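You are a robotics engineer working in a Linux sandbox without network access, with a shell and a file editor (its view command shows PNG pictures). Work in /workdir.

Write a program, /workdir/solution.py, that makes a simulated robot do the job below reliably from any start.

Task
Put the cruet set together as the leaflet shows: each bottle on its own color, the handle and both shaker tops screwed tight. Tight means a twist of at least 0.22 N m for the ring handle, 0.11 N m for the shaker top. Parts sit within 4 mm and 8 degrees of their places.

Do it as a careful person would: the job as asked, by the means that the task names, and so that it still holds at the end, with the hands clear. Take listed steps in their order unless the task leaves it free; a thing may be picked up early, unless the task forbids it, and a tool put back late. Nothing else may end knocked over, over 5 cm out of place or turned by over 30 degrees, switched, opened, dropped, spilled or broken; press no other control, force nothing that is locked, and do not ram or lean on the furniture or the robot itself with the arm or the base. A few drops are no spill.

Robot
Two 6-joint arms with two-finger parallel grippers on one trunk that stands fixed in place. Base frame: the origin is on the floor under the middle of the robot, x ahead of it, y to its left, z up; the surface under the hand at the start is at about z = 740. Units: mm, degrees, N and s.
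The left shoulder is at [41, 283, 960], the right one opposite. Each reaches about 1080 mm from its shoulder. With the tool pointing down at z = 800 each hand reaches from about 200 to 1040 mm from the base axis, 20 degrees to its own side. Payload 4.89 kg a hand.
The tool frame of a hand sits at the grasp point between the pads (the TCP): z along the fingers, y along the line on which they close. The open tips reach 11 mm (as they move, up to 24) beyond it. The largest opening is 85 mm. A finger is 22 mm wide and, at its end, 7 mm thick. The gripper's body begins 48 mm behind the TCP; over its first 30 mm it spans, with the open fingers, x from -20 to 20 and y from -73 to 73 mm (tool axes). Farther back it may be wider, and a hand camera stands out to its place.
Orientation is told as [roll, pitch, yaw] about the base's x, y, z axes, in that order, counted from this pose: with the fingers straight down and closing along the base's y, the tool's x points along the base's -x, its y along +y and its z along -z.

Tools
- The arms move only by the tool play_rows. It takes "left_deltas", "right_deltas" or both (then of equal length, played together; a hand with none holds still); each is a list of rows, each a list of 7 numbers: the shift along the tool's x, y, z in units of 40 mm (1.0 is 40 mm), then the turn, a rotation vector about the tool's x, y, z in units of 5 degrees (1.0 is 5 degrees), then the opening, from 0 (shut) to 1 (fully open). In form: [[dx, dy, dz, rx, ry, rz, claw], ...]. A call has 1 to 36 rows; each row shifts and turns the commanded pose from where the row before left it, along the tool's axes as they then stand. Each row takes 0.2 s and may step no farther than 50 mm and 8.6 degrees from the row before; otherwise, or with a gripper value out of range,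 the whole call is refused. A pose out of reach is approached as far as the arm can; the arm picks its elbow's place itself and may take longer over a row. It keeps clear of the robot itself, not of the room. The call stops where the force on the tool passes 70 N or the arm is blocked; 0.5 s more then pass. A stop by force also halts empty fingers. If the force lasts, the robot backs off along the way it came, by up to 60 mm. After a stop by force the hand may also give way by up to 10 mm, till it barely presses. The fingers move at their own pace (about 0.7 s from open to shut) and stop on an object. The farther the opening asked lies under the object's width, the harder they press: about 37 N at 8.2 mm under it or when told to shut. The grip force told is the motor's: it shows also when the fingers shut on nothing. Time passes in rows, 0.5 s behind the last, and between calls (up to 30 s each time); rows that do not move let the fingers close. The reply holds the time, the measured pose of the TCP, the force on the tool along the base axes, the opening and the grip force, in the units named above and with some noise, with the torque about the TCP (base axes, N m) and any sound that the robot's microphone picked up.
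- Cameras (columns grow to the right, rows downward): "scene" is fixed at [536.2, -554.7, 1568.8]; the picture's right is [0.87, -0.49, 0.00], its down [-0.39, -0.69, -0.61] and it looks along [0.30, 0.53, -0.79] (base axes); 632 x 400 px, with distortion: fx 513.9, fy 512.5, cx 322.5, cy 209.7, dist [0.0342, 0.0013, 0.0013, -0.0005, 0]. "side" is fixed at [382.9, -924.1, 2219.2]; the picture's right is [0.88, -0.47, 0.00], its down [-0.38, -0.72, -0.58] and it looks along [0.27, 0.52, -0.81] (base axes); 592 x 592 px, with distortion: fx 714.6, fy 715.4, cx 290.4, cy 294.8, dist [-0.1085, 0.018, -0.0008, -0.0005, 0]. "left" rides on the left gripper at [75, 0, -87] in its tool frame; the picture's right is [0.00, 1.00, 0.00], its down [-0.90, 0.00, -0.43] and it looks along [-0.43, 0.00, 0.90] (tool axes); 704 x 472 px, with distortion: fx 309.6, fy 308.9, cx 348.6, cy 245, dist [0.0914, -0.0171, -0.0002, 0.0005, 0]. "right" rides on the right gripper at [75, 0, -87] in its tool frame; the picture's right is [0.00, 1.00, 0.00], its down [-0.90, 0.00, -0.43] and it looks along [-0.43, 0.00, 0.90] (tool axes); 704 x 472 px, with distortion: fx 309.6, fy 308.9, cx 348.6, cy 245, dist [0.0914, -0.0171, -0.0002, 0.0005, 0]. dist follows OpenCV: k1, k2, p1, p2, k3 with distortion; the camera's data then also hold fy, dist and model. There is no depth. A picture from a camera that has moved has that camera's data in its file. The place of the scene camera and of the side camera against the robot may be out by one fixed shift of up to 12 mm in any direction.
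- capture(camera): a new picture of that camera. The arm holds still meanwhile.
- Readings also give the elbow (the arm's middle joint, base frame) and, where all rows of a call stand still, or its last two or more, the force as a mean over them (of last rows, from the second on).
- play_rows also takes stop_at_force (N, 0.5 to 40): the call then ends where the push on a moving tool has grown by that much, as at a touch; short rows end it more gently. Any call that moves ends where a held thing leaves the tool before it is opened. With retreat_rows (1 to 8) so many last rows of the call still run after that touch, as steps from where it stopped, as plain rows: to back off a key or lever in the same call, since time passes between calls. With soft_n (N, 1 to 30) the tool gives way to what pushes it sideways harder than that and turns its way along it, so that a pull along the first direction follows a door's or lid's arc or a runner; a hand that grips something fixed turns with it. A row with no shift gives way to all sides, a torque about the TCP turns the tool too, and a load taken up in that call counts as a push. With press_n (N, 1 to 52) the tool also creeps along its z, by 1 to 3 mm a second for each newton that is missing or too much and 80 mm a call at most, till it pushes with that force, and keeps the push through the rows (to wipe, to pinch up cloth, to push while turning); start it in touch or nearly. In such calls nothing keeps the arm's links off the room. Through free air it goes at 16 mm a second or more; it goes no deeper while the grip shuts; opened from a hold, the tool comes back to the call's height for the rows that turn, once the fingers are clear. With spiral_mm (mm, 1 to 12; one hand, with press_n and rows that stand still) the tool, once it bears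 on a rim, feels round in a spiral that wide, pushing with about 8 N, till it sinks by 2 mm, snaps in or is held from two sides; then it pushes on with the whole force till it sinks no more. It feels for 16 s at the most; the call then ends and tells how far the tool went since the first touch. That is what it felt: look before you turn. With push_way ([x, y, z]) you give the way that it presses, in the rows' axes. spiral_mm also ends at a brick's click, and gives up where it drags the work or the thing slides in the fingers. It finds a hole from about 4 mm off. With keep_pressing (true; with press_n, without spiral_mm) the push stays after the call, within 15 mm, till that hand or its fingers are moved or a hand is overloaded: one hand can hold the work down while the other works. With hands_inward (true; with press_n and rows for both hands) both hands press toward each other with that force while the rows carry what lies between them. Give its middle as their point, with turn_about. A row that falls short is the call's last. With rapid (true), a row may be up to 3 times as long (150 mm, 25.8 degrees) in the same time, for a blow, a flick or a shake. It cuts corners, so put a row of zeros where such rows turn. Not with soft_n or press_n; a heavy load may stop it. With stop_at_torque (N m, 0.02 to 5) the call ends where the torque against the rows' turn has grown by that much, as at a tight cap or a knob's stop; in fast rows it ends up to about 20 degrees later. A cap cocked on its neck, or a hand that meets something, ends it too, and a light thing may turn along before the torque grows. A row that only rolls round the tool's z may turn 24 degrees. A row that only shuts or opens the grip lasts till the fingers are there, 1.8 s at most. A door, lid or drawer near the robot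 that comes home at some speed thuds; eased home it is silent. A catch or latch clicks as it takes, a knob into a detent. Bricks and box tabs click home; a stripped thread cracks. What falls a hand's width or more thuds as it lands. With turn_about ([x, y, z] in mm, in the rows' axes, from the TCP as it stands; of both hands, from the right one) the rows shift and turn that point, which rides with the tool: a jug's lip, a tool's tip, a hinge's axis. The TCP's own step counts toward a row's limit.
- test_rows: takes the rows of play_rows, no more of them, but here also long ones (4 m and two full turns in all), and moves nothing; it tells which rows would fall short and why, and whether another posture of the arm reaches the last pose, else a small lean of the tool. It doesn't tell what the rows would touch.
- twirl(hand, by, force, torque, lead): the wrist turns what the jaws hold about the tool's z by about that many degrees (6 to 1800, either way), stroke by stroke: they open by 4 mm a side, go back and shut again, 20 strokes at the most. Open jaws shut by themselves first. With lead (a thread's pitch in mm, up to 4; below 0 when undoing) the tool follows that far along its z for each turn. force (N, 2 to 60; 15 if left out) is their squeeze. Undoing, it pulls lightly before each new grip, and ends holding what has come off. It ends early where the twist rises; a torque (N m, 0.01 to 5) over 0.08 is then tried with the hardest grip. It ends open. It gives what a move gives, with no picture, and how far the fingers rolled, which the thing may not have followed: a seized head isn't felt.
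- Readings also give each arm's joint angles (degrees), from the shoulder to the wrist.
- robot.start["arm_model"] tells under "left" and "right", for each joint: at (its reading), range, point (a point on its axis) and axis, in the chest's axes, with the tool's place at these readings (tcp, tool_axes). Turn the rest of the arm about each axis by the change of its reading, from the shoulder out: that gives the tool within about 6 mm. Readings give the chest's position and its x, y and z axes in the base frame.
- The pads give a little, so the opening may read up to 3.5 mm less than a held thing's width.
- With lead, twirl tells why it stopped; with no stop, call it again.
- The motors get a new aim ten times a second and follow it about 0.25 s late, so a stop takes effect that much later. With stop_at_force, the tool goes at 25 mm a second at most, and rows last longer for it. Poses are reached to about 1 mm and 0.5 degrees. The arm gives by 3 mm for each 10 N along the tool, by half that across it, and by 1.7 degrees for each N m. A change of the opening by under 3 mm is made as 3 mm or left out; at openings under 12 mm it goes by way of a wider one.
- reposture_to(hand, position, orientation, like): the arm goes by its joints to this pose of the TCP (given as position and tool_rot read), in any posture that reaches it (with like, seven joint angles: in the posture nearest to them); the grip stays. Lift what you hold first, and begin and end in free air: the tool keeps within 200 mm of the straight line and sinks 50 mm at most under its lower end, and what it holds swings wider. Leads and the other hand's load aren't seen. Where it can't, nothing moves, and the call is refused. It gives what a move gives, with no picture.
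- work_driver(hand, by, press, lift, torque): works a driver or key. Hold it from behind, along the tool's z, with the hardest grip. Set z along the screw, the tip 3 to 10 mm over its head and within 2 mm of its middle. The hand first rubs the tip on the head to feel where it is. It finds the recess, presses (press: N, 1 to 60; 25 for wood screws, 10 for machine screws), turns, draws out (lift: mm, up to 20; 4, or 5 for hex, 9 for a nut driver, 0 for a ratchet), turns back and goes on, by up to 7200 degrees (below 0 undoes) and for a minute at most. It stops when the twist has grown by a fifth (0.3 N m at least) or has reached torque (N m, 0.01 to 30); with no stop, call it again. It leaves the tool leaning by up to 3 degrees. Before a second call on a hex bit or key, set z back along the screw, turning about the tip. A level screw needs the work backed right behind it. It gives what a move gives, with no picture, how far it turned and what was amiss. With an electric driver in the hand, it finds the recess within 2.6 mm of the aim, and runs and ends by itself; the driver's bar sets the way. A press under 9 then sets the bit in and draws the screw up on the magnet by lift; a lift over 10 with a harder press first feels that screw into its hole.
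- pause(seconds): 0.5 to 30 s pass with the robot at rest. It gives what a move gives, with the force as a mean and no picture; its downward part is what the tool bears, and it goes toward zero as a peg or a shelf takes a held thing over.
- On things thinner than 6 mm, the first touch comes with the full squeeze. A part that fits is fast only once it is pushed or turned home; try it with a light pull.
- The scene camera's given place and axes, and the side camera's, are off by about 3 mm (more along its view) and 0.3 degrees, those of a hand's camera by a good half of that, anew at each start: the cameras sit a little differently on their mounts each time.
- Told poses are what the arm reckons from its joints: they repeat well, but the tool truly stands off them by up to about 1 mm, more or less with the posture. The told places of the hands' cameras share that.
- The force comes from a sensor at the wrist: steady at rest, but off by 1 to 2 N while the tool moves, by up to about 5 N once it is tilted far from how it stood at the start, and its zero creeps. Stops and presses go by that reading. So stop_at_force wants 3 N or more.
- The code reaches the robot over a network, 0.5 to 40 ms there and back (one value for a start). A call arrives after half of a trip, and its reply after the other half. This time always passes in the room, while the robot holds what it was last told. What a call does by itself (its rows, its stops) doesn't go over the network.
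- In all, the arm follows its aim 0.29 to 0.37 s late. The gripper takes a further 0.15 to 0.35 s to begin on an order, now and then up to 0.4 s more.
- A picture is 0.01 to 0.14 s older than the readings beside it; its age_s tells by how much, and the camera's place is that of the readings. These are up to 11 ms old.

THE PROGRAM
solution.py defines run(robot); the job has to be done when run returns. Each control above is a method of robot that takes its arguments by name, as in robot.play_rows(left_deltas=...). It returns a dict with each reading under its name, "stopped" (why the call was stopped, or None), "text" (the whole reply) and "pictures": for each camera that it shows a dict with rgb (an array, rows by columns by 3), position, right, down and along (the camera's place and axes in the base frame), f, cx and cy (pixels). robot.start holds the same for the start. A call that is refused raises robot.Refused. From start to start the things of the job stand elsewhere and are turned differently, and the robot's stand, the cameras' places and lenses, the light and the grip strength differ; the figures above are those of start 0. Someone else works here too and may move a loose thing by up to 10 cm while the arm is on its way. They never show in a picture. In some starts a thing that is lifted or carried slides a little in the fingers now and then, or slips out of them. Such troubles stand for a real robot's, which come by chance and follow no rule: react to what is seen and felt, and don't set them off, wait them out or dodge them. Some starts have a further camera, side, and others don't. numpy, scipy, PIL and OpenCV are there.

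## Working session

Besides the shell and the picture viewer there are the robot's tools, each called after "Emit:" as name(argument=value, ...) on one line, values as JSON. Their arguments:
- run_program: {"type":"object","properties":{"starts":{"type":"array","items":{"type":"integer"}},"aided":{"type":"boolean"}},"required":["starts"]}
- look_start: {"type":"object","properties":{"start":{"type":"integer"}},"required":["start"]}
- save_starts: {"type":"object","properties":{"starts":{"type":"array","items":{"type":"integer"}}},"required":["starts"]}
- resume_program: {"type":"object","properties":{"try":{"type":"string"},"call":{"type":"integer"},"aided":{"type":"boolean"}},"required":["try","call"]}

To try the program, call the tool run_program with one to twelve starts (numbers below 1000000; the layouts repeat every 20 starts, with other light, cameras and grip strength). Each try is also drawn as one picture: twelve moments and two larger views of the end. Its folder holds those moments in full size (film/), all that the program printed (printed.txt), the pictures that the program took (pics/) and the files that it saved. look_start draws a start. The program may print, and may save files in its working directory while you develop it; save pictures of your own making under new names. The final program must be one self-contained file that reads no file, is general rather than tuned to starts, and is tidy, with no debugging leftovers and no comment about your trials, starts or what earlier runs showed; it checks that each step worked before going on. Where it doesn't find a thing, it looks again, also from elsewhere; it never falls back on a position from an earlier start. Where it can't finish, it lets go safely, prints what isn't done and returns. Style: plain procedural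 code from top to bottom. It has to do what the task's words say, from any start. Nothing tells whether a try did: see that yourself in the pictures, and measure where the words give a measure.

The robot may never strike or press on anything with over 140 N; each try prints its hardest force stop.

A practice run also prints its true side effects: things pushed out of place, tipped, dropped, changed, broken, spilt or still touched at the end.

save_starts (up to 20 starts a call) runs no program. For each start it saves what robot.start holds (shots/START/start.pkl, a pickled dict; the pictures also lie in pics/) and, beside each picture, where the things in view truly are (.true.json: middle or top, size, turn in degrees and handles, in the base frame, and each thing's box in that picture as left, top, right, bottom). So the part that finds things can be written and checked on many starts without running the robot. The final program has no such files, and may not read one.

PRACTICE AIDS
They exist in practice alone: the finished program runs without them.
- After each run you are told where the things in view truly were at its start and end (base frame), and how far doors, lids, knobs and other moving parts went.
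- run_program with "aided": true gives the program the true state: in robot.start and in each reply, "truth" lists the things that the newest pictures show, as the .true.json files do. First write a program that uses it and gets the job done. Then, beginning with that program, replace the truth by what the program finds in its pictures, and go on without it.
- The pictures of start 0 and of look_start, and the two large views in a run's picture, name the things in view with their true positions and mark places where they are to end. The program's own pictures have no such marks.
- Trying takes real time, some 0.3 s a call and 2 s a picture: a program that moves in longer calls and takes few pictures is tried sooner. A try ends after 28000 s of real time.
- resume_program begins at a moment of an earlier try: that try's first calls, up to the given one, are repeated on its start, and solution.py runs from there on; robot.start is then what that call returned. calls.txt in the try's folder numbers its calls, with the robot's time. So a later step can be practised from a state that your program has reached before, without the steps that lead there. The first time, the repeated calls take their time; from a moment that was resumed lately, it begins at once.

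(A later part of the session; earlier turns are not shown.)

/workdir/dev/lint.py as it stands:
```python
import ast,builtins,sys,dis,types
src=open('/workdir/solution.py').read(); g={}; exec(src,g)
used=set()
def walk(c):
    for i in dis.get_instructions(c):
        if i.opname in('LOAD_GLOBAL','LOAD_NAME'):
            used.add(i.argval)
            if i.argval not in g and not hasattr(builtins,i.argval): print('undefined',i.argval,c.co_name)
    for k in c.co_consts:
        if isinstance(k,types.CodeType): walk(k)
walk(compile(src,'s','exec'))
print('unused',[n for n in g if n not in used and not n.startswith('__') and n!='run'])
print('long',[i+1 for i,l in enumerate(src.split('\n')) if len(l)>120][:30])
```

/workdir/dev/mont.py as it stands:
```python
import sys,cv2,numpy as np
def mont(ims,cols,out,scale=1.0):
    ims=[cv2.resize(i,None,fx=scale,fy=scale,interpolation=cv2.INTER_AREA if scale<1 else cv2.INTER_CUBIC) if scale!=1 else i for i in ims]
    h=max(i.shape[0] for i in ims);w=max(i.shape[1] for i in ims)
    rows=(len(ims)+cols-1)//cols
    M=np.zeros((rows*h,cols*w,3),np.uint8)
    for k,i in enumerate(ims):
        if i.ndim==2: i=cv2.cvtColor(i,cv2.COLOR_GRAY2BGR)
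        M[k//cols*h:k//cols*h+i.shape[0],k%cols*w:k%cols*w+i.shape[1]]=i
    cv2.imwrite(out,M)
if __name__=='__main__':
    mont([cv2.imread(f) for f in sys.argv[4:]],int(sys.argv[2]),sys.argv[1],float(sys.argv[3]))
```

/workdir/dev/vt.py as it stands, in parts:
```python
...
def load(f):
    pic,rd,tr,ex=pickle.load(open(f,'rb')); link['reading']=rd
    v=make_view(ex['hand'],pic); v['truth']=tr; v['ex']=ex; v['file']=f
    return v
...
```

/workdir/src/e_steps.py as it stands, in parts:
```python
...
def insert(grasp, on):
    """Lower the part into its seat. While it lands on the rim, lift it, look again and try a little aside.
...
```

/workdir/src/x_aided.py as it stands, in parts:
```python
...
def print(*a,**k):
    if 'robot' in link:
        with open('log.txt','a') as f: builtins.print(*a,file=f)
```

```bash
cd /workdir; ls runs/043_start156; cat > dev/endchk.py <<'EOF'
import sys,numpy as np
# start: base xy yaw | frame xy yaw | oil | vinegar | salt | pepper (xy yaw) | handle xy | two stoppers xy | two tops xy
P={"oil":(-34,34),"vinegar":(34,34),"salt":(-34,-34),"pepper":(34,-34)}
for line in sys.stdin:
    v=np.array(line.split(),float); s=int(v[0]); b=v[1:3]; a=np.radians(v[3]); R=np.array([[np.cos(a),-np.sin(a)],[np.sin(a),np.cos(a)]])
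    sq=lambda y:abs((y-v[3]+45)%90-45); d=[np.linalg.norm(v[4:6]-b),np.linalg.norm(v[19:21]-b)]; t=[sq(v[6])]; at={}
    for k,n in enumerate(P): at[n]=b+R@P[n]; d.append(np.linalg.norm(v[7+3*k:9+3*k]-at[n])); t.append(sq(v[9+3*k]))
    for names,i in ((("oil","vinegar"),21),(("salt","pepper"),25)):
        d+=[min(np.linalg.norm(v[j:j+2]-at[n]) for j in (i,i+2)) for n in names]
    print(s,f"worst {max(d):.1f} mm {max(t):.0f} deg")
EOF
python3 dev/endchk.py <<'EOF'
156 589 11 -120 589 11 -120 635 22 150 600 -34 60 576 58 58 542 -1 147 589 11 601 -34 636 22 542 -1 576 58
157 566 -158 -135 566 -158 45 614 -158 45 566 -207 -45 566 -110 -49 518 -158 -139 566 -158 567 -208 614 -158 518 -158 566 -110
158 569 -28 -30 570 -29 -30 556 18 60 615 -16 60 523 -41 -124 581 -75 58 569 -28 615 -17 556 18 581 -75 523 -41
159 569 -140 -135 569 -140 45 617 -141 45 570 -189 -46 569 -92 -48 521 -140 131 569 -140 617 -142 570 -189 521 -140 569 -92
160 600 -41 150 600 -42 -120 613 -89 150 553 -54 150 647 -29 146 588 5 -123 600 -41 614 -89 554 -55 588 5 647 -29
161 569 -169 -77 570 -169 13 594 -129 103 610 -195 14 528 -145 103 544 -210 9 569 -169 611 -196 594 -129 528 -145 544 -210
162 663 71 -17 664 71 -17 640 113 73 706 94 73 620 49 -107 686 28 -21 663 71 641 113 707 94 686 28 620 49
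163 689 21 75 689 20 -15 648 -4 -104 666 61 -105 713 -21 -18 731 45 74 689 21 666 61 648 -4 713 -21 731 45
164 570 152 -105 570 151 165 611 175 76 593 109 165 546 193 -18 528 128 -18 570 152 594 109 612 175 528 128 546 193
165 639 59 -150 639 58 -60 685 46 119 627 12 -59 652 105 117 592 70 -150 639 59 686 46 627 11 592 70 652 105
166 642 -41 -30 642 -40 60 630 5 -120 689 -29 -120 596 -53 146 655 -87 -32 642 -41 689 -30 630 5 655 -87 596 -53
167 568 159 -105 568 159 -15 610 183 74 592 117 75 544 201 71 527 134 75 568 159 611 183 593 117 544 201 527 134
EOF
grep -v '\[\[\]\]' /tmp/sv6.out; wc -l /tmp/sv6.out
python3 - <<'EOF'
import glob,cv2,sys
sys.path.insert(0,'/workdir/dev')
from mont import mont
ims=[]
for s in range(156,168):
    fs=[f for f in sorted(glob.glob(f'/workdir/runs/043_start{s}/pics/*.png'))]
    im=cv2.imread(fs[-1])[0:330,160:540].copy(); cv2.putText(im,str(s),(4,22),0,0.8,(0,255,255),2); ims.append(im)
mont(ims,4,'/tmp/m.png')
EOF
```

```text
calls.txt
film
film.png
pics
printed.txt
solution.py
156 worst 2.0 mm 3 deg
157 worst 2.2 mm 4 deg
158 worst 1.5 mm 4 deg
159 worst 2.0 mm 4 deg
160 worst 2.2 mm 4 deg
161 worst 2.0 mm 4 deg
162 worst 1.6 mm 4 deg
163 worst 1.9 mm 3 deg
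164 worst 1.7 mm 3 deg
165 worst 1.6 mm 3 deg
166 worst 1.5 mm 4 deg
167 worst 1.4 mm 4 deg
37 /tmp/sv6.out
```

View /tmp/m.png

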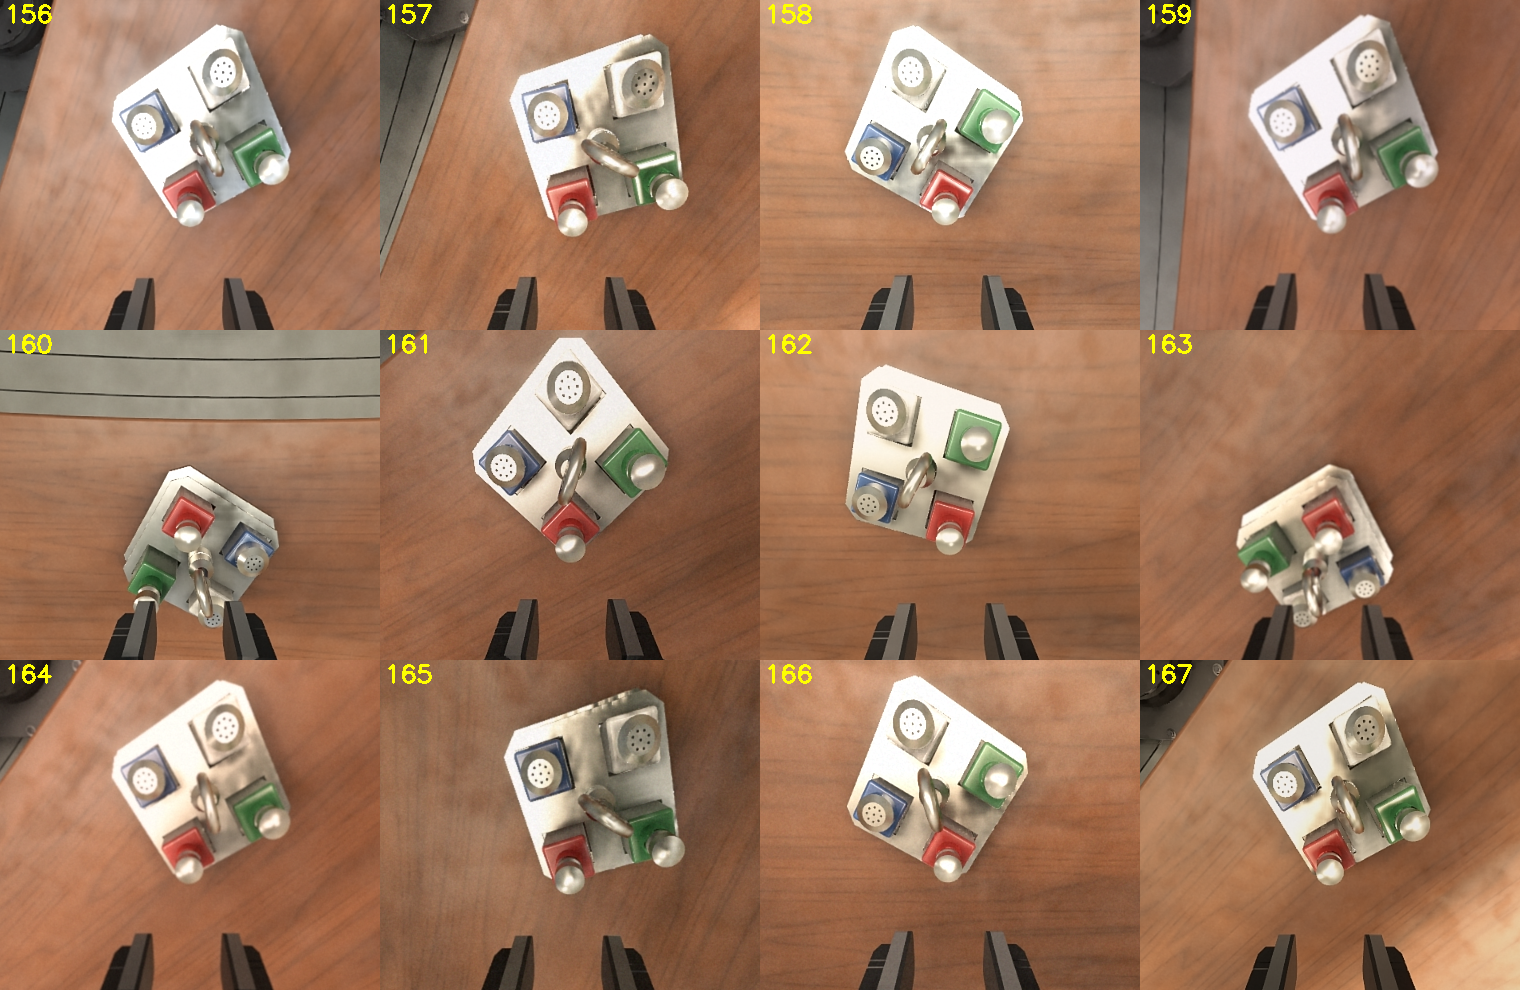

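Emit:
run_program(starts=[142,150,168,169,170,171,172,173,174,175,176,177])

```text
start 142: the program ran to its end; ended at 989 s after 596 calls; force stops 0; side effects: none; picture: runs/044_start142/film.png
truly, at the start (base frame, mm): cruet stand base middle [663.0, 71.0, 782.0], turned -17.0 degrees; bottle frame middle [828.0, 269.0, 750.0], turned -5.0 degrees; oil cruet middle [832.0, -242.0, 790.0], turned 111.0 degrees; cruet stopper middle [929.0, 532.0, 760.0], turned 4.0 degrees; vinegar cruet middle [631.0, -192.0, 790.0], turned 108.0 degrees; cruet stopper middle [856.0, 100.0, 760.0], turned -140.0 degrees; salt shaker middle [938.0, 201.0, 779.0], turned -176.0 degrees; pepper shaker middle [873.0, -55.0, 779.0], turned -116.0 degrees; ring handle middle [612.0, 460.0, 749.0], turned 2.0 degrees; shaker top middle [884.0, 21.0, 751.0], turned -9.0 degrees; shaker top middle [955.0, -165.0, 751.0], turned 156.0 degrees
truly, at the end (base frame, mm): cruet stand base middle [663.0, 70.0, 782.0], turned -17.0 degrees; bottle frame middle [663.0, 70.0, 800.0], turned -18.0 degrees; oil cruet middle [642.0, 114.0, 802.0], turned 72.0 degrees; cruet stopper middle [706.0, 93.0, 858.0], turned -15.0 degrees; vinegar cruet middle [706.0, 93.0, 802.0], turned 73.0 degrees; cruet stopper middle [642.0, 113.0, 858.0], turned -172.0 degrees; salt shaker middle [621.0, 48.0, 791.0], turned -111.0 degrees; pepper shaker middle [686.0, 28.0, 791.0], turned -21.0 degrees; ring handle middle [663.0, 70.0, 853.0], turned -33.0 degrees; shaker top middle [686.0, 28.0, 829.0], turned -59.0 degrees; shaker top middle [621.0, 48.0, 829.0], turned 180.0 degrees
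The cruet set is together.

start 150: the program ran to its end; ended at 1209 s after 786 calls; force stops 0; side effects: none; picture: runs/044_start150/film.png
truly, at the start (base frame, mm): cruet stand base middle [867.0, 12.0, 782.0], turned 178.0 degrees; bottle frame middle [651.0, 153.0, 750.0], turned 4.0 degrees; oil cruet middle [785.0, -176.0, 790.0], turned 19.0 degrees; cruet stopper middle [905.0, 412.0, 760.0], turned 0.0 degrees; vinegar cruet middle [721.0, -22.0, 790.0], turned -162.0 degrees; cruet stopper middle [971.0, -8.0, 760.0], turned -152.0 degrees; salt shaker middle [667.0, -91.0, 779.0], turned 148.0 degrees; pepper shaker middle [802.0, -270.0, 779.0], turned 71.0 degrees; ring handle middle [900.0, 244.0, 749.0], turned -98.0 degrees; shaker top middle [896.0, -264.0, 751.0], turned -164.0 degrees; shaker top middle [975.0, -198.0, 751.0], turned -100.0 degrees; stopper holder middle [820.0, 350.0, 751.0], turned -90.0 degrees
truly, at the end (base frame, mm): cruet stand base middle [571.0, -219.0, 782.0], turned 135.0 degrees; bottle frame middle [571.0, -219.0, 800.0], turned 44.0 degrees; oil cruet middle [570.0, -266.0, 802.0], turned -45.0 degrees; cruet stopper middle [523.0, -219.0, 858.0], turned -2.0 degrees; vinegar cruet middle [522.0, -219.0, 802.0], turned -136.0 degrees; cruet stopper middle [571.0, -267.0, 858.0], turned -175.0 degrees; salt shaker middle [619.0, -219.0, 791.0], turned -138.0 degrees; pepper shaker middle [571.0, -170.0, 791.0], turned 131.0 degrees; ring handle middle [571.0, -219.0, 853.0], turned -59.0 degrees; shaker top middle [571.0, -170.0, 829.0], turned -93.0 degrees; shaker top middle [619.0, -219.0, 829.0], turned -63.0 degrees
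The cruet set is together.

start 168: the program ran to its end; ended at 1034 s after 638 calls; force stops 0; side effects: none; picture: runs/044_start168/film.png
truly, at the start (base frame, mm): cruet stand base middle [857.0, 56.0, 782.0], turned -99.0 degrees; bottle frame middle [981.0, 418.0, 750.0], turned -18.0 degrees; oil cruet middle [695.0, 43.0, 790.0], turned 67.0 degrees; cruet stopper middle [791.0, 557.0, 760.0], turned 135.0 degrees; vinegar cruet middle [921.0, -108.0, 790.0], turned -169.0 degrees; cruet stopper middle [971.0, 53.0, 760.0], turned -53.0 degrees; salt shaker middle [908.0, -235.0, 779.0], turned -2.0 degrees; pepper shaker middle [610.0, -289.0, 779.0], turned -117.0 degrees; ring handle middle [907.0, 242.0, 749.0], turned 30.0 degrees; shaker top middle [691.0, -26.0, 751.0], turned 58.0 degrees; shaker top middle [784.0, -108.0, 751.0], turned 165.0 degrees; stopper holder middle [820.0, 450.0, 751.0], turned -90.0 degrees
truly, at the end (base frame, mm): cruet stand base middle [572.0, 160.0, 782.0], turned -105.0 degrees; bottle frame middle [573.0, 159.0, 800.0], turned -15.0 degrees; oil cruet middle [614.0, 183.0, 802.0], turned 166.0 degrees; cruet stopper middle [615.0, 183.0, 858.0], turned 122.0 degrees; vinegar cruet middle [596.0, 117.0, 802.0], turned -104.0 degrees; cruet stopper middle [597.0, 117.0, 858.0], turned -109.0 degrees; salt shaker middle [549.0, 202.0, 791.0], turned -15.0 degrees; pepper shaker middle [531.0, 135.0, 791.0], turned 72.0 degrees; ring handle middle [572.0, 160.0, 853.0], turned -14.0 degrees; shaker top middle [531.0, 135.0, 829.0], turned 114.0 degrees; shaker top middle [549.0, 202.0, 829.0], turned 134.0 degrees
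The cruet set is together.

start 169: the program ran to its end; ended at 1126 s after 698 calls; force stops 0; side effects: none; picture: runs/044_start169/film.png
truly, at the start (base frame, mm): cruet stand base middle [757.0, 71.0, 782.0], turned -164.0 degrees; bottle frame middle [648.0, 275.0, 750.0], turned -176.0 degrees; oil cruet middle [900.0, -306.0, 790.0], turned -121.0 degrees; cruet stopper middle [964.0, 266.0, 760.0], turned 156.0 degrees; vinegar cruet middle [897.0, -52.0, 790.0], turned -155.0 degrees; cruet stopper middle [1003.0, 352.0, 760.0], turned -11.0 degrees; salt shaker middle [636.0, -66.0, 779.0], turned -177.0 degrees; pepper shaker middle [866.0, -190.0, 779.0], turned -58.0 degrees; ring handle middle [908.0, 239.0, 749.0], turned -1.0 degrees; shaker top middle [733.0, -120.0, 751.0], turned -62.0 degrees; shaker top middle [711.0, -71.0, 751.0], turned -91.0 degrees; stopper holder middle [820.0, 400.0, 751.0], turned -90.0 degrees
truly, at the end (base frame, mm): cruet stand base middle [569.0, 80.0, 782.0], turned 164.0 degrees; bottle frame middle [569.0, 79.0, 800.0], turned 164.0 degrees; oil cruet middle [592.0, 38.0, 802.0], turned -16.0 degrees; cruet stopper middle [527.0, 55.0, 858.0], turned -172.0 degrees; vinegar cruet middle [526.0, 56.0, 802.0], turned -106.0 degrees; cruet stopper middle [593.0, 38.0, 858.0], turned -64.0 degrees; salt shaker middle [611.0, 103.0, 791.0], turned -110.0 degrees; pepper shaker middle [546.0, 122.0, 791.0], turned -20.0 degrees; ring handle middle [569.0, 80.0, 853.0], turned -19.0 degrees; shaker top middle [611.0, 103.0, 829.0], turned -9.0 degrees; shaker top middle [546.0, 122.0, 829.0], turned 67.0 degrees
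The cruet set is together.

start 170: the program ran to its end; ended at 1090 s after 657 calls; force stops 0; side effects: none; picture: runs/044_start170/film.png
truly, at the start (base frame, mm): cruet stand base middle [867.0, 12.0, 782.0], turned 178.0 degrees; bottle frame middle [651.0, 153.0, 750.0], turned 4.0 degrees; oil cruet middle [785.0, -176.0, 790.0], turned 19.0 degrees; cruet stopper middle [905.0, 412.0, 760.0], turned 0.0 degrees; vinegar cruet middle [721.0, -22.0, 790.0], turned -162.0 degrees; cruet stopper middle [971.0, -8.0, 760.0], turned -152.0 degrees; salt shaker middle [667.0, -91.0, 779.0], turned 148.0 degrees; pepper shaker middle [802.0, -270.0, 779.0], turned 71.0 degrees; ring handle middle [900.0, 244.0, 749.0], turned -98.0 degrees; shaker top middle [896.0, -264.0, 751.0], turned -164.0 degrees; shaker top middle [975.0, -198.0, 751.0], turned -100.0 degrees; stopper holder middle [820.0, 350.0, 751.0], turned -90.0 degrees
truly, at the end (base frame, mm): cruet stand base middle [568.0, -221.0, 782.0], turned 135.0 degrees; bottle frame middle [569.0, -221.0, 800.0], turned -46.0 degrees; oil cruet middle [568.0, -268.0, 802.0], turned -45.0 degrees; cruet stopper middle [520.0, -221.0, 858.0], turned -21.0 degrees; vinegar cruet middle [520.0, -220.0, 802.0], turned -136.0 degrees; cruet stopper middle [569.0, -268.0, 858.0], turned -168.0 degrees; salt shaker middle [617.0, -221.0, 791.0], turned 131.0 degrees; pepper shaker middle [569.0, -173.0, 791.0], turned 131.0 degrees; ring handle middle [568.0, -221.0, 853.0], turned -47.0 degrees; shaker top middle [569.0, -173.0, 829.0], turned -103.0 degrees; shaker top middle [617.0, -221.0, 829.0], turned -120.0 degrees
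The cruet set is together.

start 171: the program ran to its end; ended at 1072 s after 629 calls; force stops 0; side effects: none; picture: runs/044_start171/film.png
truly, at the start (base frame, mm): cruet stand base middle [899.0, 30.0, 782.0], turned -164.0 degrees; bottle frame middle [635.0, 82.0, 750.0], turned 133.0 degrees; oil cruet middle [732.0, -380.0, 790.0], turned -160.0 degrees; cruet stopper middle [791.0, 246.0, 760.0], turned 139.0 degrees; vinegar cruet middle [907.0, -229.0, 790.0], turned 119.0 degrees; cruet stopper middle [659.0, 219.0, 760.0], turned -158.0 degrees; salt shaker middle [732.0, -59.0, 779.0], turned -158.0 degrees; pepper shaker middle [776.0, 91.0, 779.0], turned 11.0 degrees; ring handle middle [914.0, 396.0, 749.0], turned -27.0 degrees; shaker top middle [572.0, -137.0, 751.0], turned -87.0 degrees; shaker top middle [833.0, -339.0, 751.0], turned -32.0 degrees
truly, at the end (base frame, mm): cruet stand base middle [571.0, -290.0, 782.0], turned 180.0 degrees; bottle frame middle [571.0, -290.0, 800.0], turned 90.0 degrees; oil cruet middle [605.0, -325.0, 802.0], turned 180.0 degrees; cruet stopper middle [605.0, -325.0, 858.0], turned 65.0 degrees; vinegar cruet middle [537.0, -324.0, 802.0], turned 0.0 degrees; cruet stopper middle [537.0, -324.0, 858.0], turned -161.0 degrees; salt shaker middle [605.0, -256.0, 791.0], turned -94.0 degrees; pepper shaker middle [536.0, -257.0, 791.0], turned -91.0 degrees; ring handle middle [571.0, -290.0, 853.0], turned -13.0 degrees; shaker top middle [536.0, -257.0, 829.0], turned -149.0 degrees; shaker top middle [605.0, -256.0, 829.0], turned 9.0 degrees
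The cruet set is together.

start 172: the program ran to its end; ended at 960 s after 561 calls; force stops 0; side effects: none; picture: runs/044_start172/film.png
truly, at the start (base frame, mm): cruet stand base middle [782.0, 73.0, 782.0], turned 105.0 degrees; bottle frame middle [847.0, 282.0, 750.0], turned -86.0 degrees; oil cruet middle [861.0, -96.0, 790.0], turned -99.0 degrees; cruet stopper middle [678.0, 538.0, 760.0], turned 43.0 degrees; vinegar cruet middle [974.0, 130.0, 790.0], turned 53.0 degrees; cruet stopper middle [735.0, 479.0, 760.0], turned 12.0 degrees; salt shaker middle [696.0, -230.0, 779.0], turned -30.0 degrees; pepper shaker middle [982.0, -29.0, 779.0], turned 80.0 degrees; ring handle middle [673.0, 243.0, 749.0], turned 91.0 degrees; shaker top middle [865.0, -168.0, 751.0], turned -124.0 degrees; shaker top middle [683.0, -54.0, 751.0], turned 133.0 degrees; stopper holder middle [820.0, 450.0, 751.0], turned -90.0 degrees
truly, at the end (base frame, mm): cruet stand base middle [630.0, 90.0, 782.0], turned 75.0 degrees; bottle frame middle [630.0, 90.0, 800.0], turned -105.0 degrees; oil cruet middle [587.0, 66.0, 802.0], turned -16.0 degrees; cruet stopper middle [588.0, 66.0, 858.0], turned 31.0 degrees; vinegar cruet middle [606.0, 133.0, 802.0], turned 75.0 degrees; cruet stopper middle [606.0, 133.0, 858.0], turned -47.0 degrees; salt shaker middle [654.0, 49.0, 791.0], turned 73.0 degrees; pepper shaker middle [672.0, 114.0, 791.0], turned -17.0 degrees; ring handle middle [630.0, 90.0, 853.0], turned 163.0 degrees; shaker top middle [672.0, 114.0, 829.0], turned -113.0 degrees; shaker top middle [654.0, 49.0, 829.0], turned -139.0 degrees
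The cruet set is together.

start 173: the program ran to its end; ended at 1073 s after 683 calls; force stops 0; side effects: none; picture: runs/044_start173/film.png
truly, at the start (base frame, mm): cruet stand base middle [709.0, 22.0, 782.0], turned -163.0 degrees; bottle frame middle [727.0, 242.0, 750.0], turned 130.0 degrees; oil cruet middle [569.0, -213.0, 790.0], turned 84.0 degrees; cruet stopper middle [865.0, 328.0, 760.0], turned 31.0 degrees; vinegar cruet middle [864.0, -20.0, 790.0], turned -19.0 degrees; cruet stopper middle [960.0, 270.0, 760.0], turned 172.0 degrees; salt shaker middle [844.0, 75.0, 779.0], turned -39.0 degrees; pepper shaker middle [869.0, -260.0, 779.0], turned 24.0 degrees; ring handle middle [920.0, 171.0, 749.0], turned 107.0 degrees; shaker top middle [929.0, 73.0, 751.0], turned 134.0 degrees; shaker top middle [636.0, -129.0, 751.0], turned 178.0 degrees; stopper holder middle [820.0, 450.0, 751.0], turned -90.0 degrees
truly, at the end (base frame, mm): cruet stand base middle [641.0, 30.0, 782.0], turned 150.0 degrees; bottle frame middle [642.0, 29.0, 800.0], turned 60.0 degrees; oil cruet middle [654.0, -16.0, 802.0], turned 60.0 degrees; cruet stopper middle [597.0, 17.0, 858.0], turned 28.0 degrees; vinegar cruet middle [596.0, 17.0, 802.0], turned 61.0 degrees; cruet stopper middle [655.0, -16.0, 858.0], turned 99.0 degrees; salt shaker middle [688.0, 42.0, 791.0], turned 146.0 degrees; pepper shaker middle [629.0, 76.0, 791.0], turned 146.0 degrees; ring handle middle [641.0, 30.0, 853.0], turned 149.0 degrees; shaker top middle [688.0, 42.0, 829.0], turned 177.0 degrees; shaker top middle [629.0, 76.0, 829.0], turned 130.0 degrees
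The cruet set is together.

start 174: the program ran to its end; ended at 1387 s after 834 calls; force stops 0; side effects: none; picture: runs/044_start174/film.png
truly, at the start (base frame, mm): cruet stand base middle [849.0, 65.0, 782.0], turned -174.0 degrees; bottle frame middle [628.0, 220.0, 750.0], turned -73.0 degrees; oil cruet middle [958.0, -273.0, 790.0], turned 38.0 degrees; cruet stopper middle [758.0, 517.0, 760.0], turned 49.0 degrees; vinegar cruet middle [879.0, -282.0, 790.0], turned 86.0 degrees; cruet stopper middle [815.0, 333.0, 760.0], turned 60.0 degrees; salt shaker middle [808.0, -118.0, 779.0], turned 29.0 degrees; pepper shaker middle [601.0, 57.0, 779.0], turned 78.0 degrees; ring handle middle [848.0, 244.0, 749.0], turned -93.0 degrees; shaker top middle [744.0, -190.0, 751.0], turned -65.0 degrees; shaker top middle [961.0, -61.0, 751.0], turned -41.0 degrees
truly, at the end (base frame, mm): cruet stand base middle [580.0, -138.0, 782.0], turned 150.0 degrees; bottle frame middle [580.0, -138.0, 800.0], turned -30.0 degrees; oil cruet middle [592.0, -183.0, 802.0], turned -120.0 degrees; cruet stopper middle [535.0, -151.0, 858.0], turned -96.0 degrees; vinegar cruet middle [534.0, -151.0, 802.0], turned 59.0 degrees; cruet stopper middle [593.0, -184.0, 859.0], turned -3.0 degrees; salt shaker middle [627.0, -126.0, 791.0], turned 56.0 degrees; pepper shaker middle [568.0, -91.0, 791.0], turned -33.0 degrees; ring handle middle [580.0, -138.0, 853.0], turned -31.0 degrees; shaker top middle [568.0, -91.0, 829.0], turned -6.0 degrees; shaker top middle [627.0, -126.0, 829.0], turned -46.0 degrees
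The cruet set is together.

start 175: the program ran to its end; ended at 1173 s after 730 calls; force stops 0; side effects: none; picture: runs/044_start175/film.png
truly, at the start (base frame, mm): cruet stand base middle [882.0, 59.0, 782.0], turned 168.0 degrees; bottle frame middle [625.0, 258.0, 750.0], turned 96.0 degrees; oil cruet middle [796.0, -229.0, 790.0], turned -70.0 degrees; cruet stopper middle [941.0, 409.0, 760.0], turned 115.0 degrees; vinegar cruet middle [902.0, -90.0, 790.0], turned 153.0 degrees; cruet stopper middle [845.0, 360.0, 760.0], turned 15.0 degrees; salt shaker middle [860.0, -267.0, 779.0], turned -93.0 degrees; pepper shaker middle [739.0, -47.0, 779.0], turned 65.0 degrees; ring handle middle [863.0, 254.0, 749.0], turned 33.0 degrees; shaker top middle [588.0, -147.0, 751.0], turned 82.0 degrees; shaker top middle [930.0, -179.0, 751.0], turned 49.0 degrees; stopper holder middle [820.0, 450.0, 751.0], turned -90.0 degrees
truly, at the end (base frame, mm): cruet stand base middle [570.0, 52.0, 782.0], turned 150.0 degrees; bottle frame middle [570.0, 52.0, 800.0], turned 60.0 degrees; oil cruet middle [582.0, 6.0, 802.0], turned -120.0 degrees; cruet stopper middle [525.0, 39.0, 858.0], turned 114.0 degrees; vinegar cruet middle [524.0, 39.0, 802.0], turned -120.0 degrees; cruet stopper middle [583.0, 5.0, 858.0], turned -46.0 degrees; salt shaker middle [617.0, 64.0, 791.0], turned -34.0 degrees; pepper shaker middle [558.0, 98.0, 791.0], turned 146.0 degrees; ring handle middle [570.0, 52.0, 853.0], turned 149.0 degrees; shaker top middle [617.0, 64.0, 829.0], turned 93.0 degrees; shaker top middle [558.0, 98.0, 829.0], turned 136.0 degrees
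The cruet set is together.

start 176: the program ran to its end; ended at 1031 s after 621 calls; force stops 0; side effects: none; picture: runs/044_start176/film.png
truly, at the start (base frame, mm): cruet stand base middle [658.0, 22.0, 782.0], turned -78.0 degrees; bottle frame middle [785.0, 210.0, 750.0], turned -107.0 degrees; oil cruet middle [876.0, 80.0, 790.0], turned 113.0 degrees; cruet stopper middle [972.0, 87.0, 760.0], turned 123.0 degrees; vinegar cruet middle [959.0, -10.0, 790.0], turned -2.0 degrees; cruet stopper middle [934.0, 275.0, 760.0], turned -130.0 degrees; salt shaker middle [788.0, 35.0, 779.0], turned -48.0 degrees; pepper shaker middle [972.0, -413.0, 779.0], turned 54.0 degrees; ring handle middle [905.0, -108.0, 749.0], turned 163.0 degrees; shaker top middle [893.0, -215.0, 751.0], turned -59.0 degrees; shaker top middle [640.0, -146.0, 751.0], turned -65.0 degrees; stopper holder middle [820.0, 350.0, 751.0], turned -90.0 degrees
truly, at the end (base frame, mm): cruet stand base middle [600.0, 67.0, 782.0], turned -77.0 degrees; bottle frame middle [600.0, 68.0, 800.0], turned -77.0 degrees; oil cruet middle [627.0, 108.0, 802.0], turned 13.0 degrees; cruet stopper middle [642.0, 42.0, 858.0], turned 136.0 degrees; vinegar cruet middle [641.0, 43.0, 802.0], turned 103.0 degrees; cruet stopper middle [627.0, 107.0, 858.0], turned -91.0 degrees; salt shaker middle [559.0, 93.0, 791.0], turned -169.0 degrees; pepper shaker middle [574.0, 27.0, 791.0], turned -169.0 degrees; ring handle middle [600.0, 67.0, 853.0], turned 15.0 degrees; shaker top middle [559.0, 93.0, 829.0], turned -93.0 degrees; shaker top middle [574.0, 27.0, 829.0], turned -26.0 degrees
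The cruet set is together.

start 177: the program ran to its end; ended at 1016 s after 647 calls; force stops 0; side effects: none; picture: runs/044_start177/film.png
truly, at the start (base frame, mm): cruet stand base middle [833.0, 105.0, 782.0], turned -90.0 degrees; bottle frame middle [719.0, 291.0, 750.0], turned 68.0 degrees; oil cruet middle [724.0, -228.0, 790.0], turned -31.0 degrees; cruet stopper middle [918.0, 416.0, 760.0], turned 166.0 degrees; vinegar cruet middle [670.0, 77.0, 790.0], turned -34.0 degrees; cruet stopper middle [795.0, 541.0, 760.0], turned 158.0 degrees; salt shaker middle [806.0, -51.0, 779.0], turned -103.0 degrees; pepper shaker middle [936.0, -43.0, 779.0], turned -126.0 degrees; ring handle middle [895.0, 307.0, 749.0], turned 142.0 degrees; shaker top middle [823.0, -204.0, 751.0], turned 54.0 degrees; shaker top middle [664.0, -34.0, 751.0], turned -156.0 degrees; stopper holder middle [820.0, 450.0, 751.0], turned -90.0 degrees
truly, at the end (base frame, mm): cruet stand base middle [570.0, -161.0, 782.0], turned -135.0 degrees; bottle frame middle [571.0, -161.0, 800.0], turned 44.0 degrees; oil cruet middle [618.0, -162.0, 802.0], turned 45.0 degrees; cruet stopper middle [570.0, -210.0, 858.0], turned 103.0 degrees; vinegar cruet middle [570.0, -210.0, 802.0], turned -46.0 degrees; cruet stopper middle [619.0, -162.0, 858.0], turned 114.0 degrees; salt shaker middle [571.0, -113.0, 791.0], turned -49.0 degrees; pepper shaker middle [522.0, -159.0, 791.0], turned -135.0 degrees; ring handle middle [570.0, -161.0, 853.0], turned -179.0 degrees; shaker top middle [571.0, -113.0, 829.0], turned 126.0 degrees; shaker top middle [522.0, -159.0, 829.0], turned -170.0 degrees
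The cruet set is together.
```

```bash
cd /workdir; md5sum solution.py bak/solution_043.py runs/044_start177/solution.py; python3 dev/endchk.py <<'EOF'
142 663 70 -17 663 70 -18 642 114 72 706 93 73 621 48 -111 686 28 -21 663 70 706 93 642 113 686 28 621 48
150 571 -219 135 571 -219 44 570 -266 -45 522 -219 -136 619 -219 -138 571 -170 131 571 -219 523 -219 571 -267 571 -170 619 -219
168 572 160 -105 573 159 -15 614 183 166 596 117 -104 549 202 -15 531 135 72 572 160 615 183 597 117 531 135 549 202
169 569 80 164 569 79 164 592 38 -16 526 56 -106 611 103 -110 546 122 -20 569 80 527 55 593 38 611 103 546 122
170 568 -221 135 569 -221 -46 568 -268 -45 520 -220 -136 617 -221 131 569 -173 131 568 -221 520 -221 569 -268 569 -173 617 -221
171 571 -290 180 571 -290 90 605 -325 180 537 -324 0 605 -256 -94 536 -257 -91 571 -290 605 -325 537 -324 536 -257 605 -256
172 630 90 75 630 90 -105 587 66 -16 606 133 75 654 49 73 672 114 -17 630 90 588 66 606 133 672 114 654 49
173 641 30 150 642 29 60 654 -16 60 596 17 61 688 42 146 629 76 146 641 30 597 17 655 -16 688 42 629 76
174 580 -138 150 580 -138 -30 592 -183 -120 534 -151 59 627 -126 56 568 -91 -33 580 -138 535 -151 593 -184 568 -91 627 -126
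175 570 52 150 570 52 60 582 6 -120 524 39 -120 617 64 -34 558 98 146 570 52 525 39 583 5 617 64 558 98
176 600 67 -77 600 68 -77 627 108 13 641 43 103 559 93 -169 574 27 -169 600 67 642 42 627 107 559 93 574 27
177 570 -161 -135 571 -161 44 618 -162 45 570 -210 -46 571 -113 -49 522 -159 -135 570 -161 570 -210 619 -162 571 -113 522 -159
EOF
echo; grep -v '\[\[\]\]' /tmp/sv6.out; wc -l /tmp/sv6.out
cd dev; cat > searches.py <<'EOF'
"""where clean runs searched for a missing part: three pictures round one spot"""
import glob,json,os,sys,numpy as np,cv2
from mont import mont
ims=[]
for run in sorted(glob.glob('/workdir/runs/04[34]_start*')):
    fs=[f for f in sorted(glob.glob(run+'/pics/*.json')) if not os.path.basename(f).startswith('000') and 'true' not in f]
    P=[json.load(open(f)) for f in fs]; found=[]; k=0
    while k<len(P)-2:
        t=P[k:k+3]; r=[np.array(p['right']) for p in t]; z=[p['position'][2] for p in t]
        if all(abs(np.degrees(np.arccos(np.clip(r[i]@r[i+1],-1,1)))-120)<22 for i in(0,1)) and len({f.split('_')[-1] for f in fs[k:k+3]})==1:
            if min(z)>1015:
                found.append(os.path.basename(fs[k])[:3])
                for f in (fs[k-1],fs[k+1]):
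                    im=cv2.imread(f[:-4]+'png'); cv2.putText(im,run[-3:]+' '+os.path.basename(f)[:3],(6,40),0,1.3,(0,255,255),3); ims.append(im)
            k+=3
        else: k+=1
    print(run[-3:],len(fs),found)
mont(ims,6,'/tmp/m.png',0.46); print(len(ims))
EOF
python3 searches.py
```

```text
fe10921e9653a86f68005961533d9a62  solution.py
fe10921e9653a86f68005961533d9a62  bak/solution_043.py
fe10921e9653a86f68005961533d9a62  runs/044_start177/solution.py
142 worst 2.2 mm 4 deg
150 worst 1.5 mm 4 deg
168 worst 1.7 mm 3 deg
169 worst 1.7 mm 4 deg
170 worst 1.5 mm 4 deg
171 worst 1.4 mm 4 deg
172 worst 1.4 mm 2 deg
173 worst 2.5 mm 4 deg
174 worst 1.5 mm 4 deg
175 worst 1.5 mm 4 deg
176 worst 1.7 mm 2 deg
177 worst 2.0 mm 4 deg

027_start116 70s [[('missing', 'pepper')], True, []]
036_start80 72s [[('missing', 'handle')], True, []]
036_start83 65s [[('missing', 'salt')], True, []]
78 /tmp/sv6.out
156 54 []
157 71 []
158 54 []
159 52 []
160 52 []
161 51 []
162 53 []
163 66 []
164 54 []
165 54 ['173']
166 65 []
167 51 []
142 60 []
150 79 ['313']
168 61 ['305']
169 72 ['513']
170 65 ['119']
171 61 ['075']
172 50 []
173 66 ['055', '319']
174 85 ['379']
175 74 ['370', '397']
176 57 ['055']
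177 58 ['116']
26
```

View /tmp/m.png

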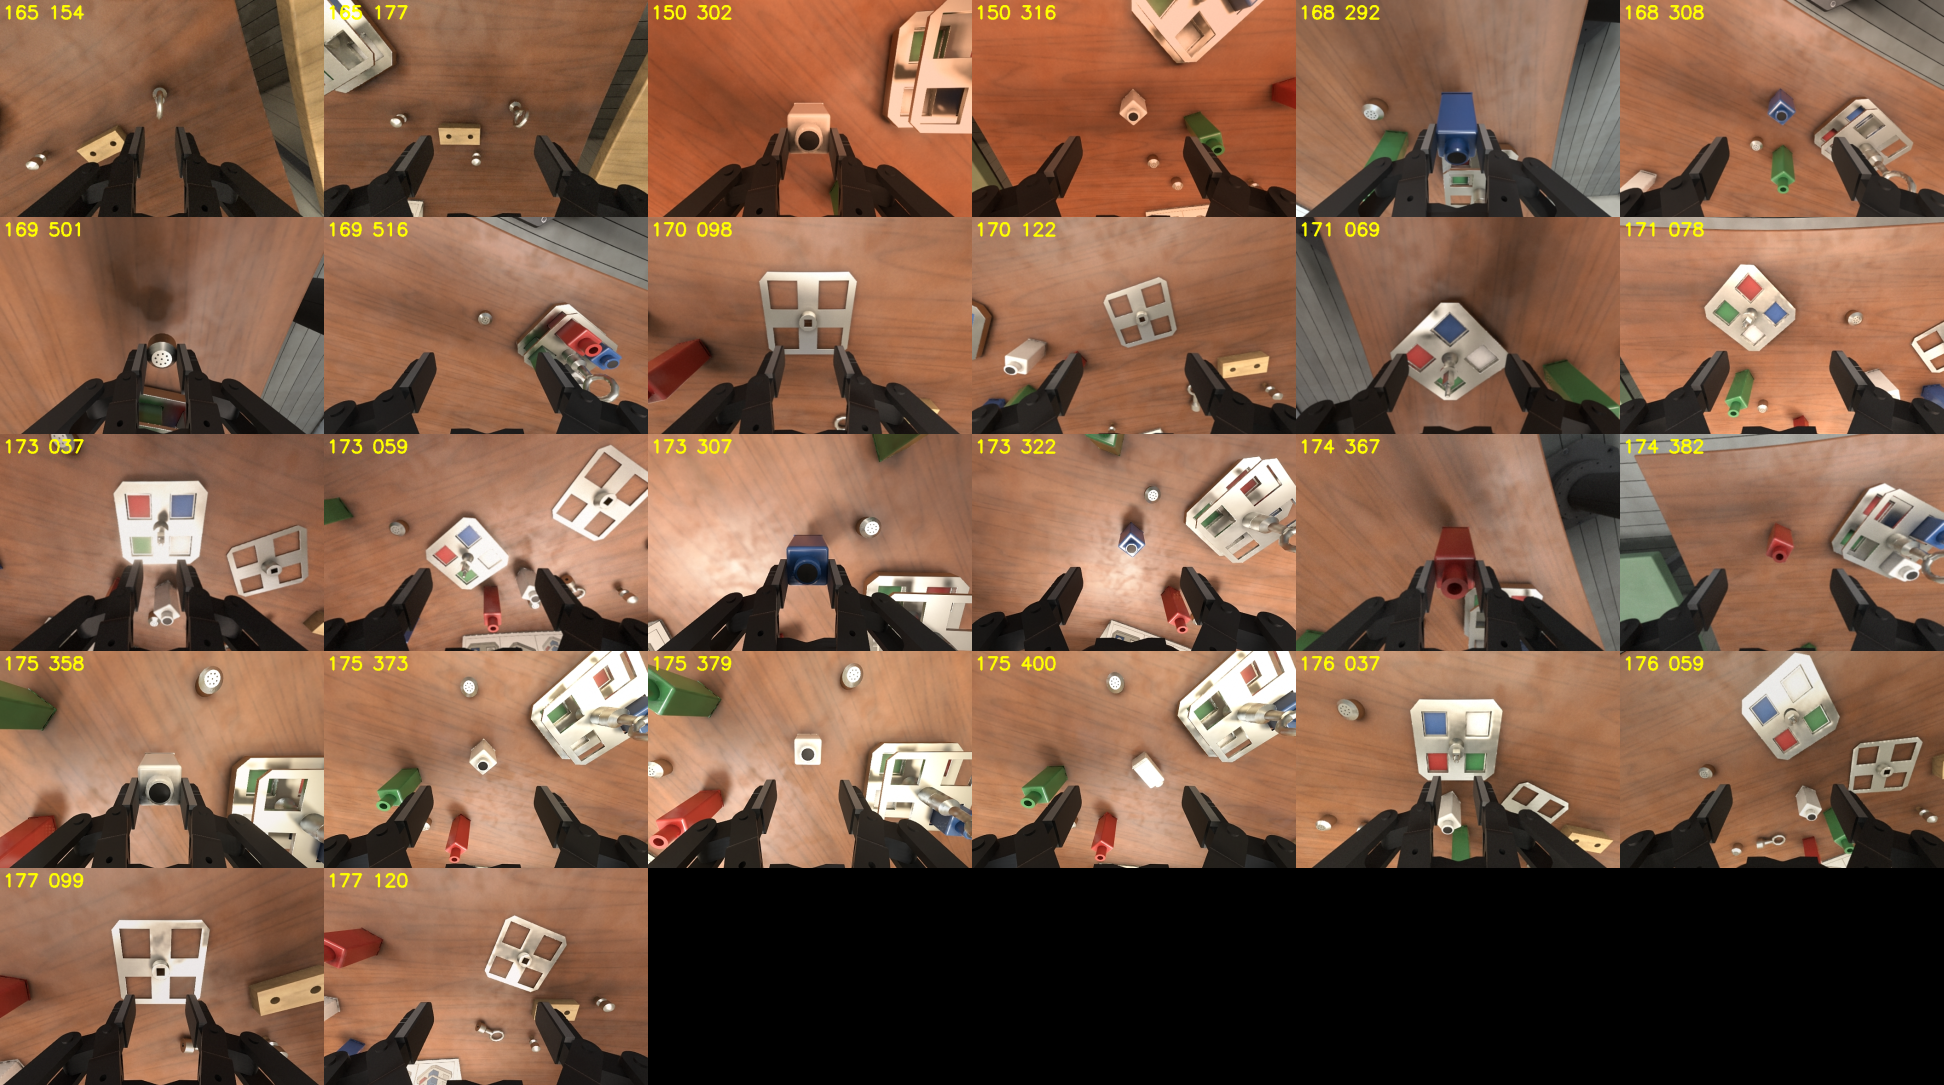

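```bash
cd /workdir/dev; python3 - <<'EOF'
import glob,json,os,numpy as np,cv2
from mont import mont
ims=[]
for run in sorted(glob.glob('/workdir/runs/04[34]_start*')):
    fs=[f for f in sorted(glob.glob(run+'/pics/*.json')) if not os.path.basename(f).startswith('000') and 'true' not in f]
    P=[json.load(open(f)) for f in fs]; n=[int(os.path.basename(f)[:3]) for f in fs]; found=[]; k=8
    def tcp(p): 
        x=-0.9026*np.array(p['down'])-0.4305*np.array(p['along']); z=-0.4305*np.array(p['down'])+0.9026*np.array(p['along'])
        return np.array(p['position'])-75*x+87*z
    while k<len(P)-2:
        z=[tcp(p)[2] for p in P[k:k+3]]
        if n[k+2]-n[k]<=9 and all(935<v<1010 for v in z) and np.dot(P[k]['right'],P[k+1]['right'])<0.5:
            found.append(n[k])
            if int(run[-3:]) not in (165,168,170,171,173,175,176,177) and n[k] not in (313,513,379):
                for f in (fs[k-1],fs[k+1]):
                    im=cv2.imread(f[:-4]+'png'); cv2.putText(im,run[-3:]+' '+os.path.basename(f)[:3],(6,40),0,1.3,(0,255,255),3); ims.append(im)
            k+=3
        else: k+=1
    print(run[-3:],len(fs),found,end=' | ')
if ims: mont(ims,6,'/tmp/m.png',0.44)
ims=[]
for s in [142,150,*range(168,178)]:
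    im=cv2.imread(sorted(glob.glob(f'/workdir/runs/044_start{s}/pics/*.png'))[-1])[0:330,160:540].copy(); cv2.putText(im,str(s),(4,22),0,0.8,(0,255,255),2); ims.append(im)
mont(ims,6,'/tmp/m2.png',0.8)
EOF
echo; grep -v '\[\[\]\]' /tmp/sv6.out; wc -l /tmp/sv6.out; cd ..; python3 dev/lint.py; grep -nE "open\(|pickle|truth|import |print\(|#" solution.py | cut -c1-150
```

```text
156 54 [] | 157 71 [502, 660] | 158 54 [] | 159 52 [] | 160 52 [] | 161 51 [] | 162 53 [] | 163 66 [605] | 164 54 [115] | 165 54 [173] | 166 65 [562] | 167 51 [] | 142 60 [] | 150 79 [313, 420, 738] | 168 61 [305] | 169 72 [513, 641] | 170 65 [119, 509] | 171 61 [75] | 172 50 [] | 173 66 [55, 319] | 174 85 [314, 379, 730, 792] | 175 74 [56, 173, 370, 397] | 176 57 [55] | 177 58 [116] | 
027_start116 70s [[('missing', 'pepper')], True, []]
036_start80 72s [[('missing', 'handle')], True, []]
036_start83 65s [[('missing', 'salt')], True, []]
039_start142 74s [[('missing', 'pepper'), ('missing', 'salt')], True, []]
79 /tmp/sv6.out
unused []
long []
6:import math
7:from itertools import product
9:import cv2
10:import numpy as np
11:from scipy import ndimage
12:from scipy.spatial import cKDTree
13:from scipy.spatial.transform import Rotation
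27:link = {}      # the robot and its latest reading
28:aim = {}       # hand -> commanded pose of its tool
29:claw = {}      # hand -> commanded opening
30:place = {}     # thing -> its pose as last seen
31:fitted = []    # parts that sit in the stand
32:missed = {}    # part -> where it was when it went missing
33:table = {"clutter": np.zeros((1, 3)), "margin": np.zeros((1, 1))}     # its colour, its extent, other things on it
36:# ---------------------------------------------------------------- poses
82:# ---------------------------------------------------------------- shapes of the parts
83:# A shape is a list of skins. A skin is a series of closed outlines, from the
84:# underside round the outside to the top, with a colour for each band between them.
215:# ---------------------------------------------------------------- the arms
314:# ---------------------------------------------------------------- moving
431:# ---------------------------------------------------------------- fitting shapes to pictures
433:mount = {hand: np.eye(4) for hand in HANDS}     # correction to the told place of each hand's camera
506:        # Steel that mirrors the table hardly shows against it.
587:# ---------------------------------------------------------------- finding things
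589:# Logarithms of red over green, of green over blue and of brightness, less those of the table.
804:# ---------------------------------------------------------------- looking
807:# The share of a part's edges that have to match for it to count as seen.
979:# ---------------------------------------------------------------- picking up and putting down
981:# A grip: its height on the part, the lowest height for the finger tips, how far the tips may pass the gripped
982:# point, the part's width there, and the directions in which the jaws may close. A part is fitted by its first grip.
1242:# ---------------------------------------------------------------- putting a part in its seat
1244:# kind: height over the seat for looking, height just over the rim, height under which it has gone in,
1245:# the push that ends the way down, and the step by which it feels about for the opening
1480:# ---------------------------------------------------------------- the job
1482:# The leaflet's steps in their order: the part, the bottle that it goes on, and the step in words.
1535:        print("The robot refused a call:", refusal)
1539:        print("The cruet set is together.")
1541:        print("Not done:", words)
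```

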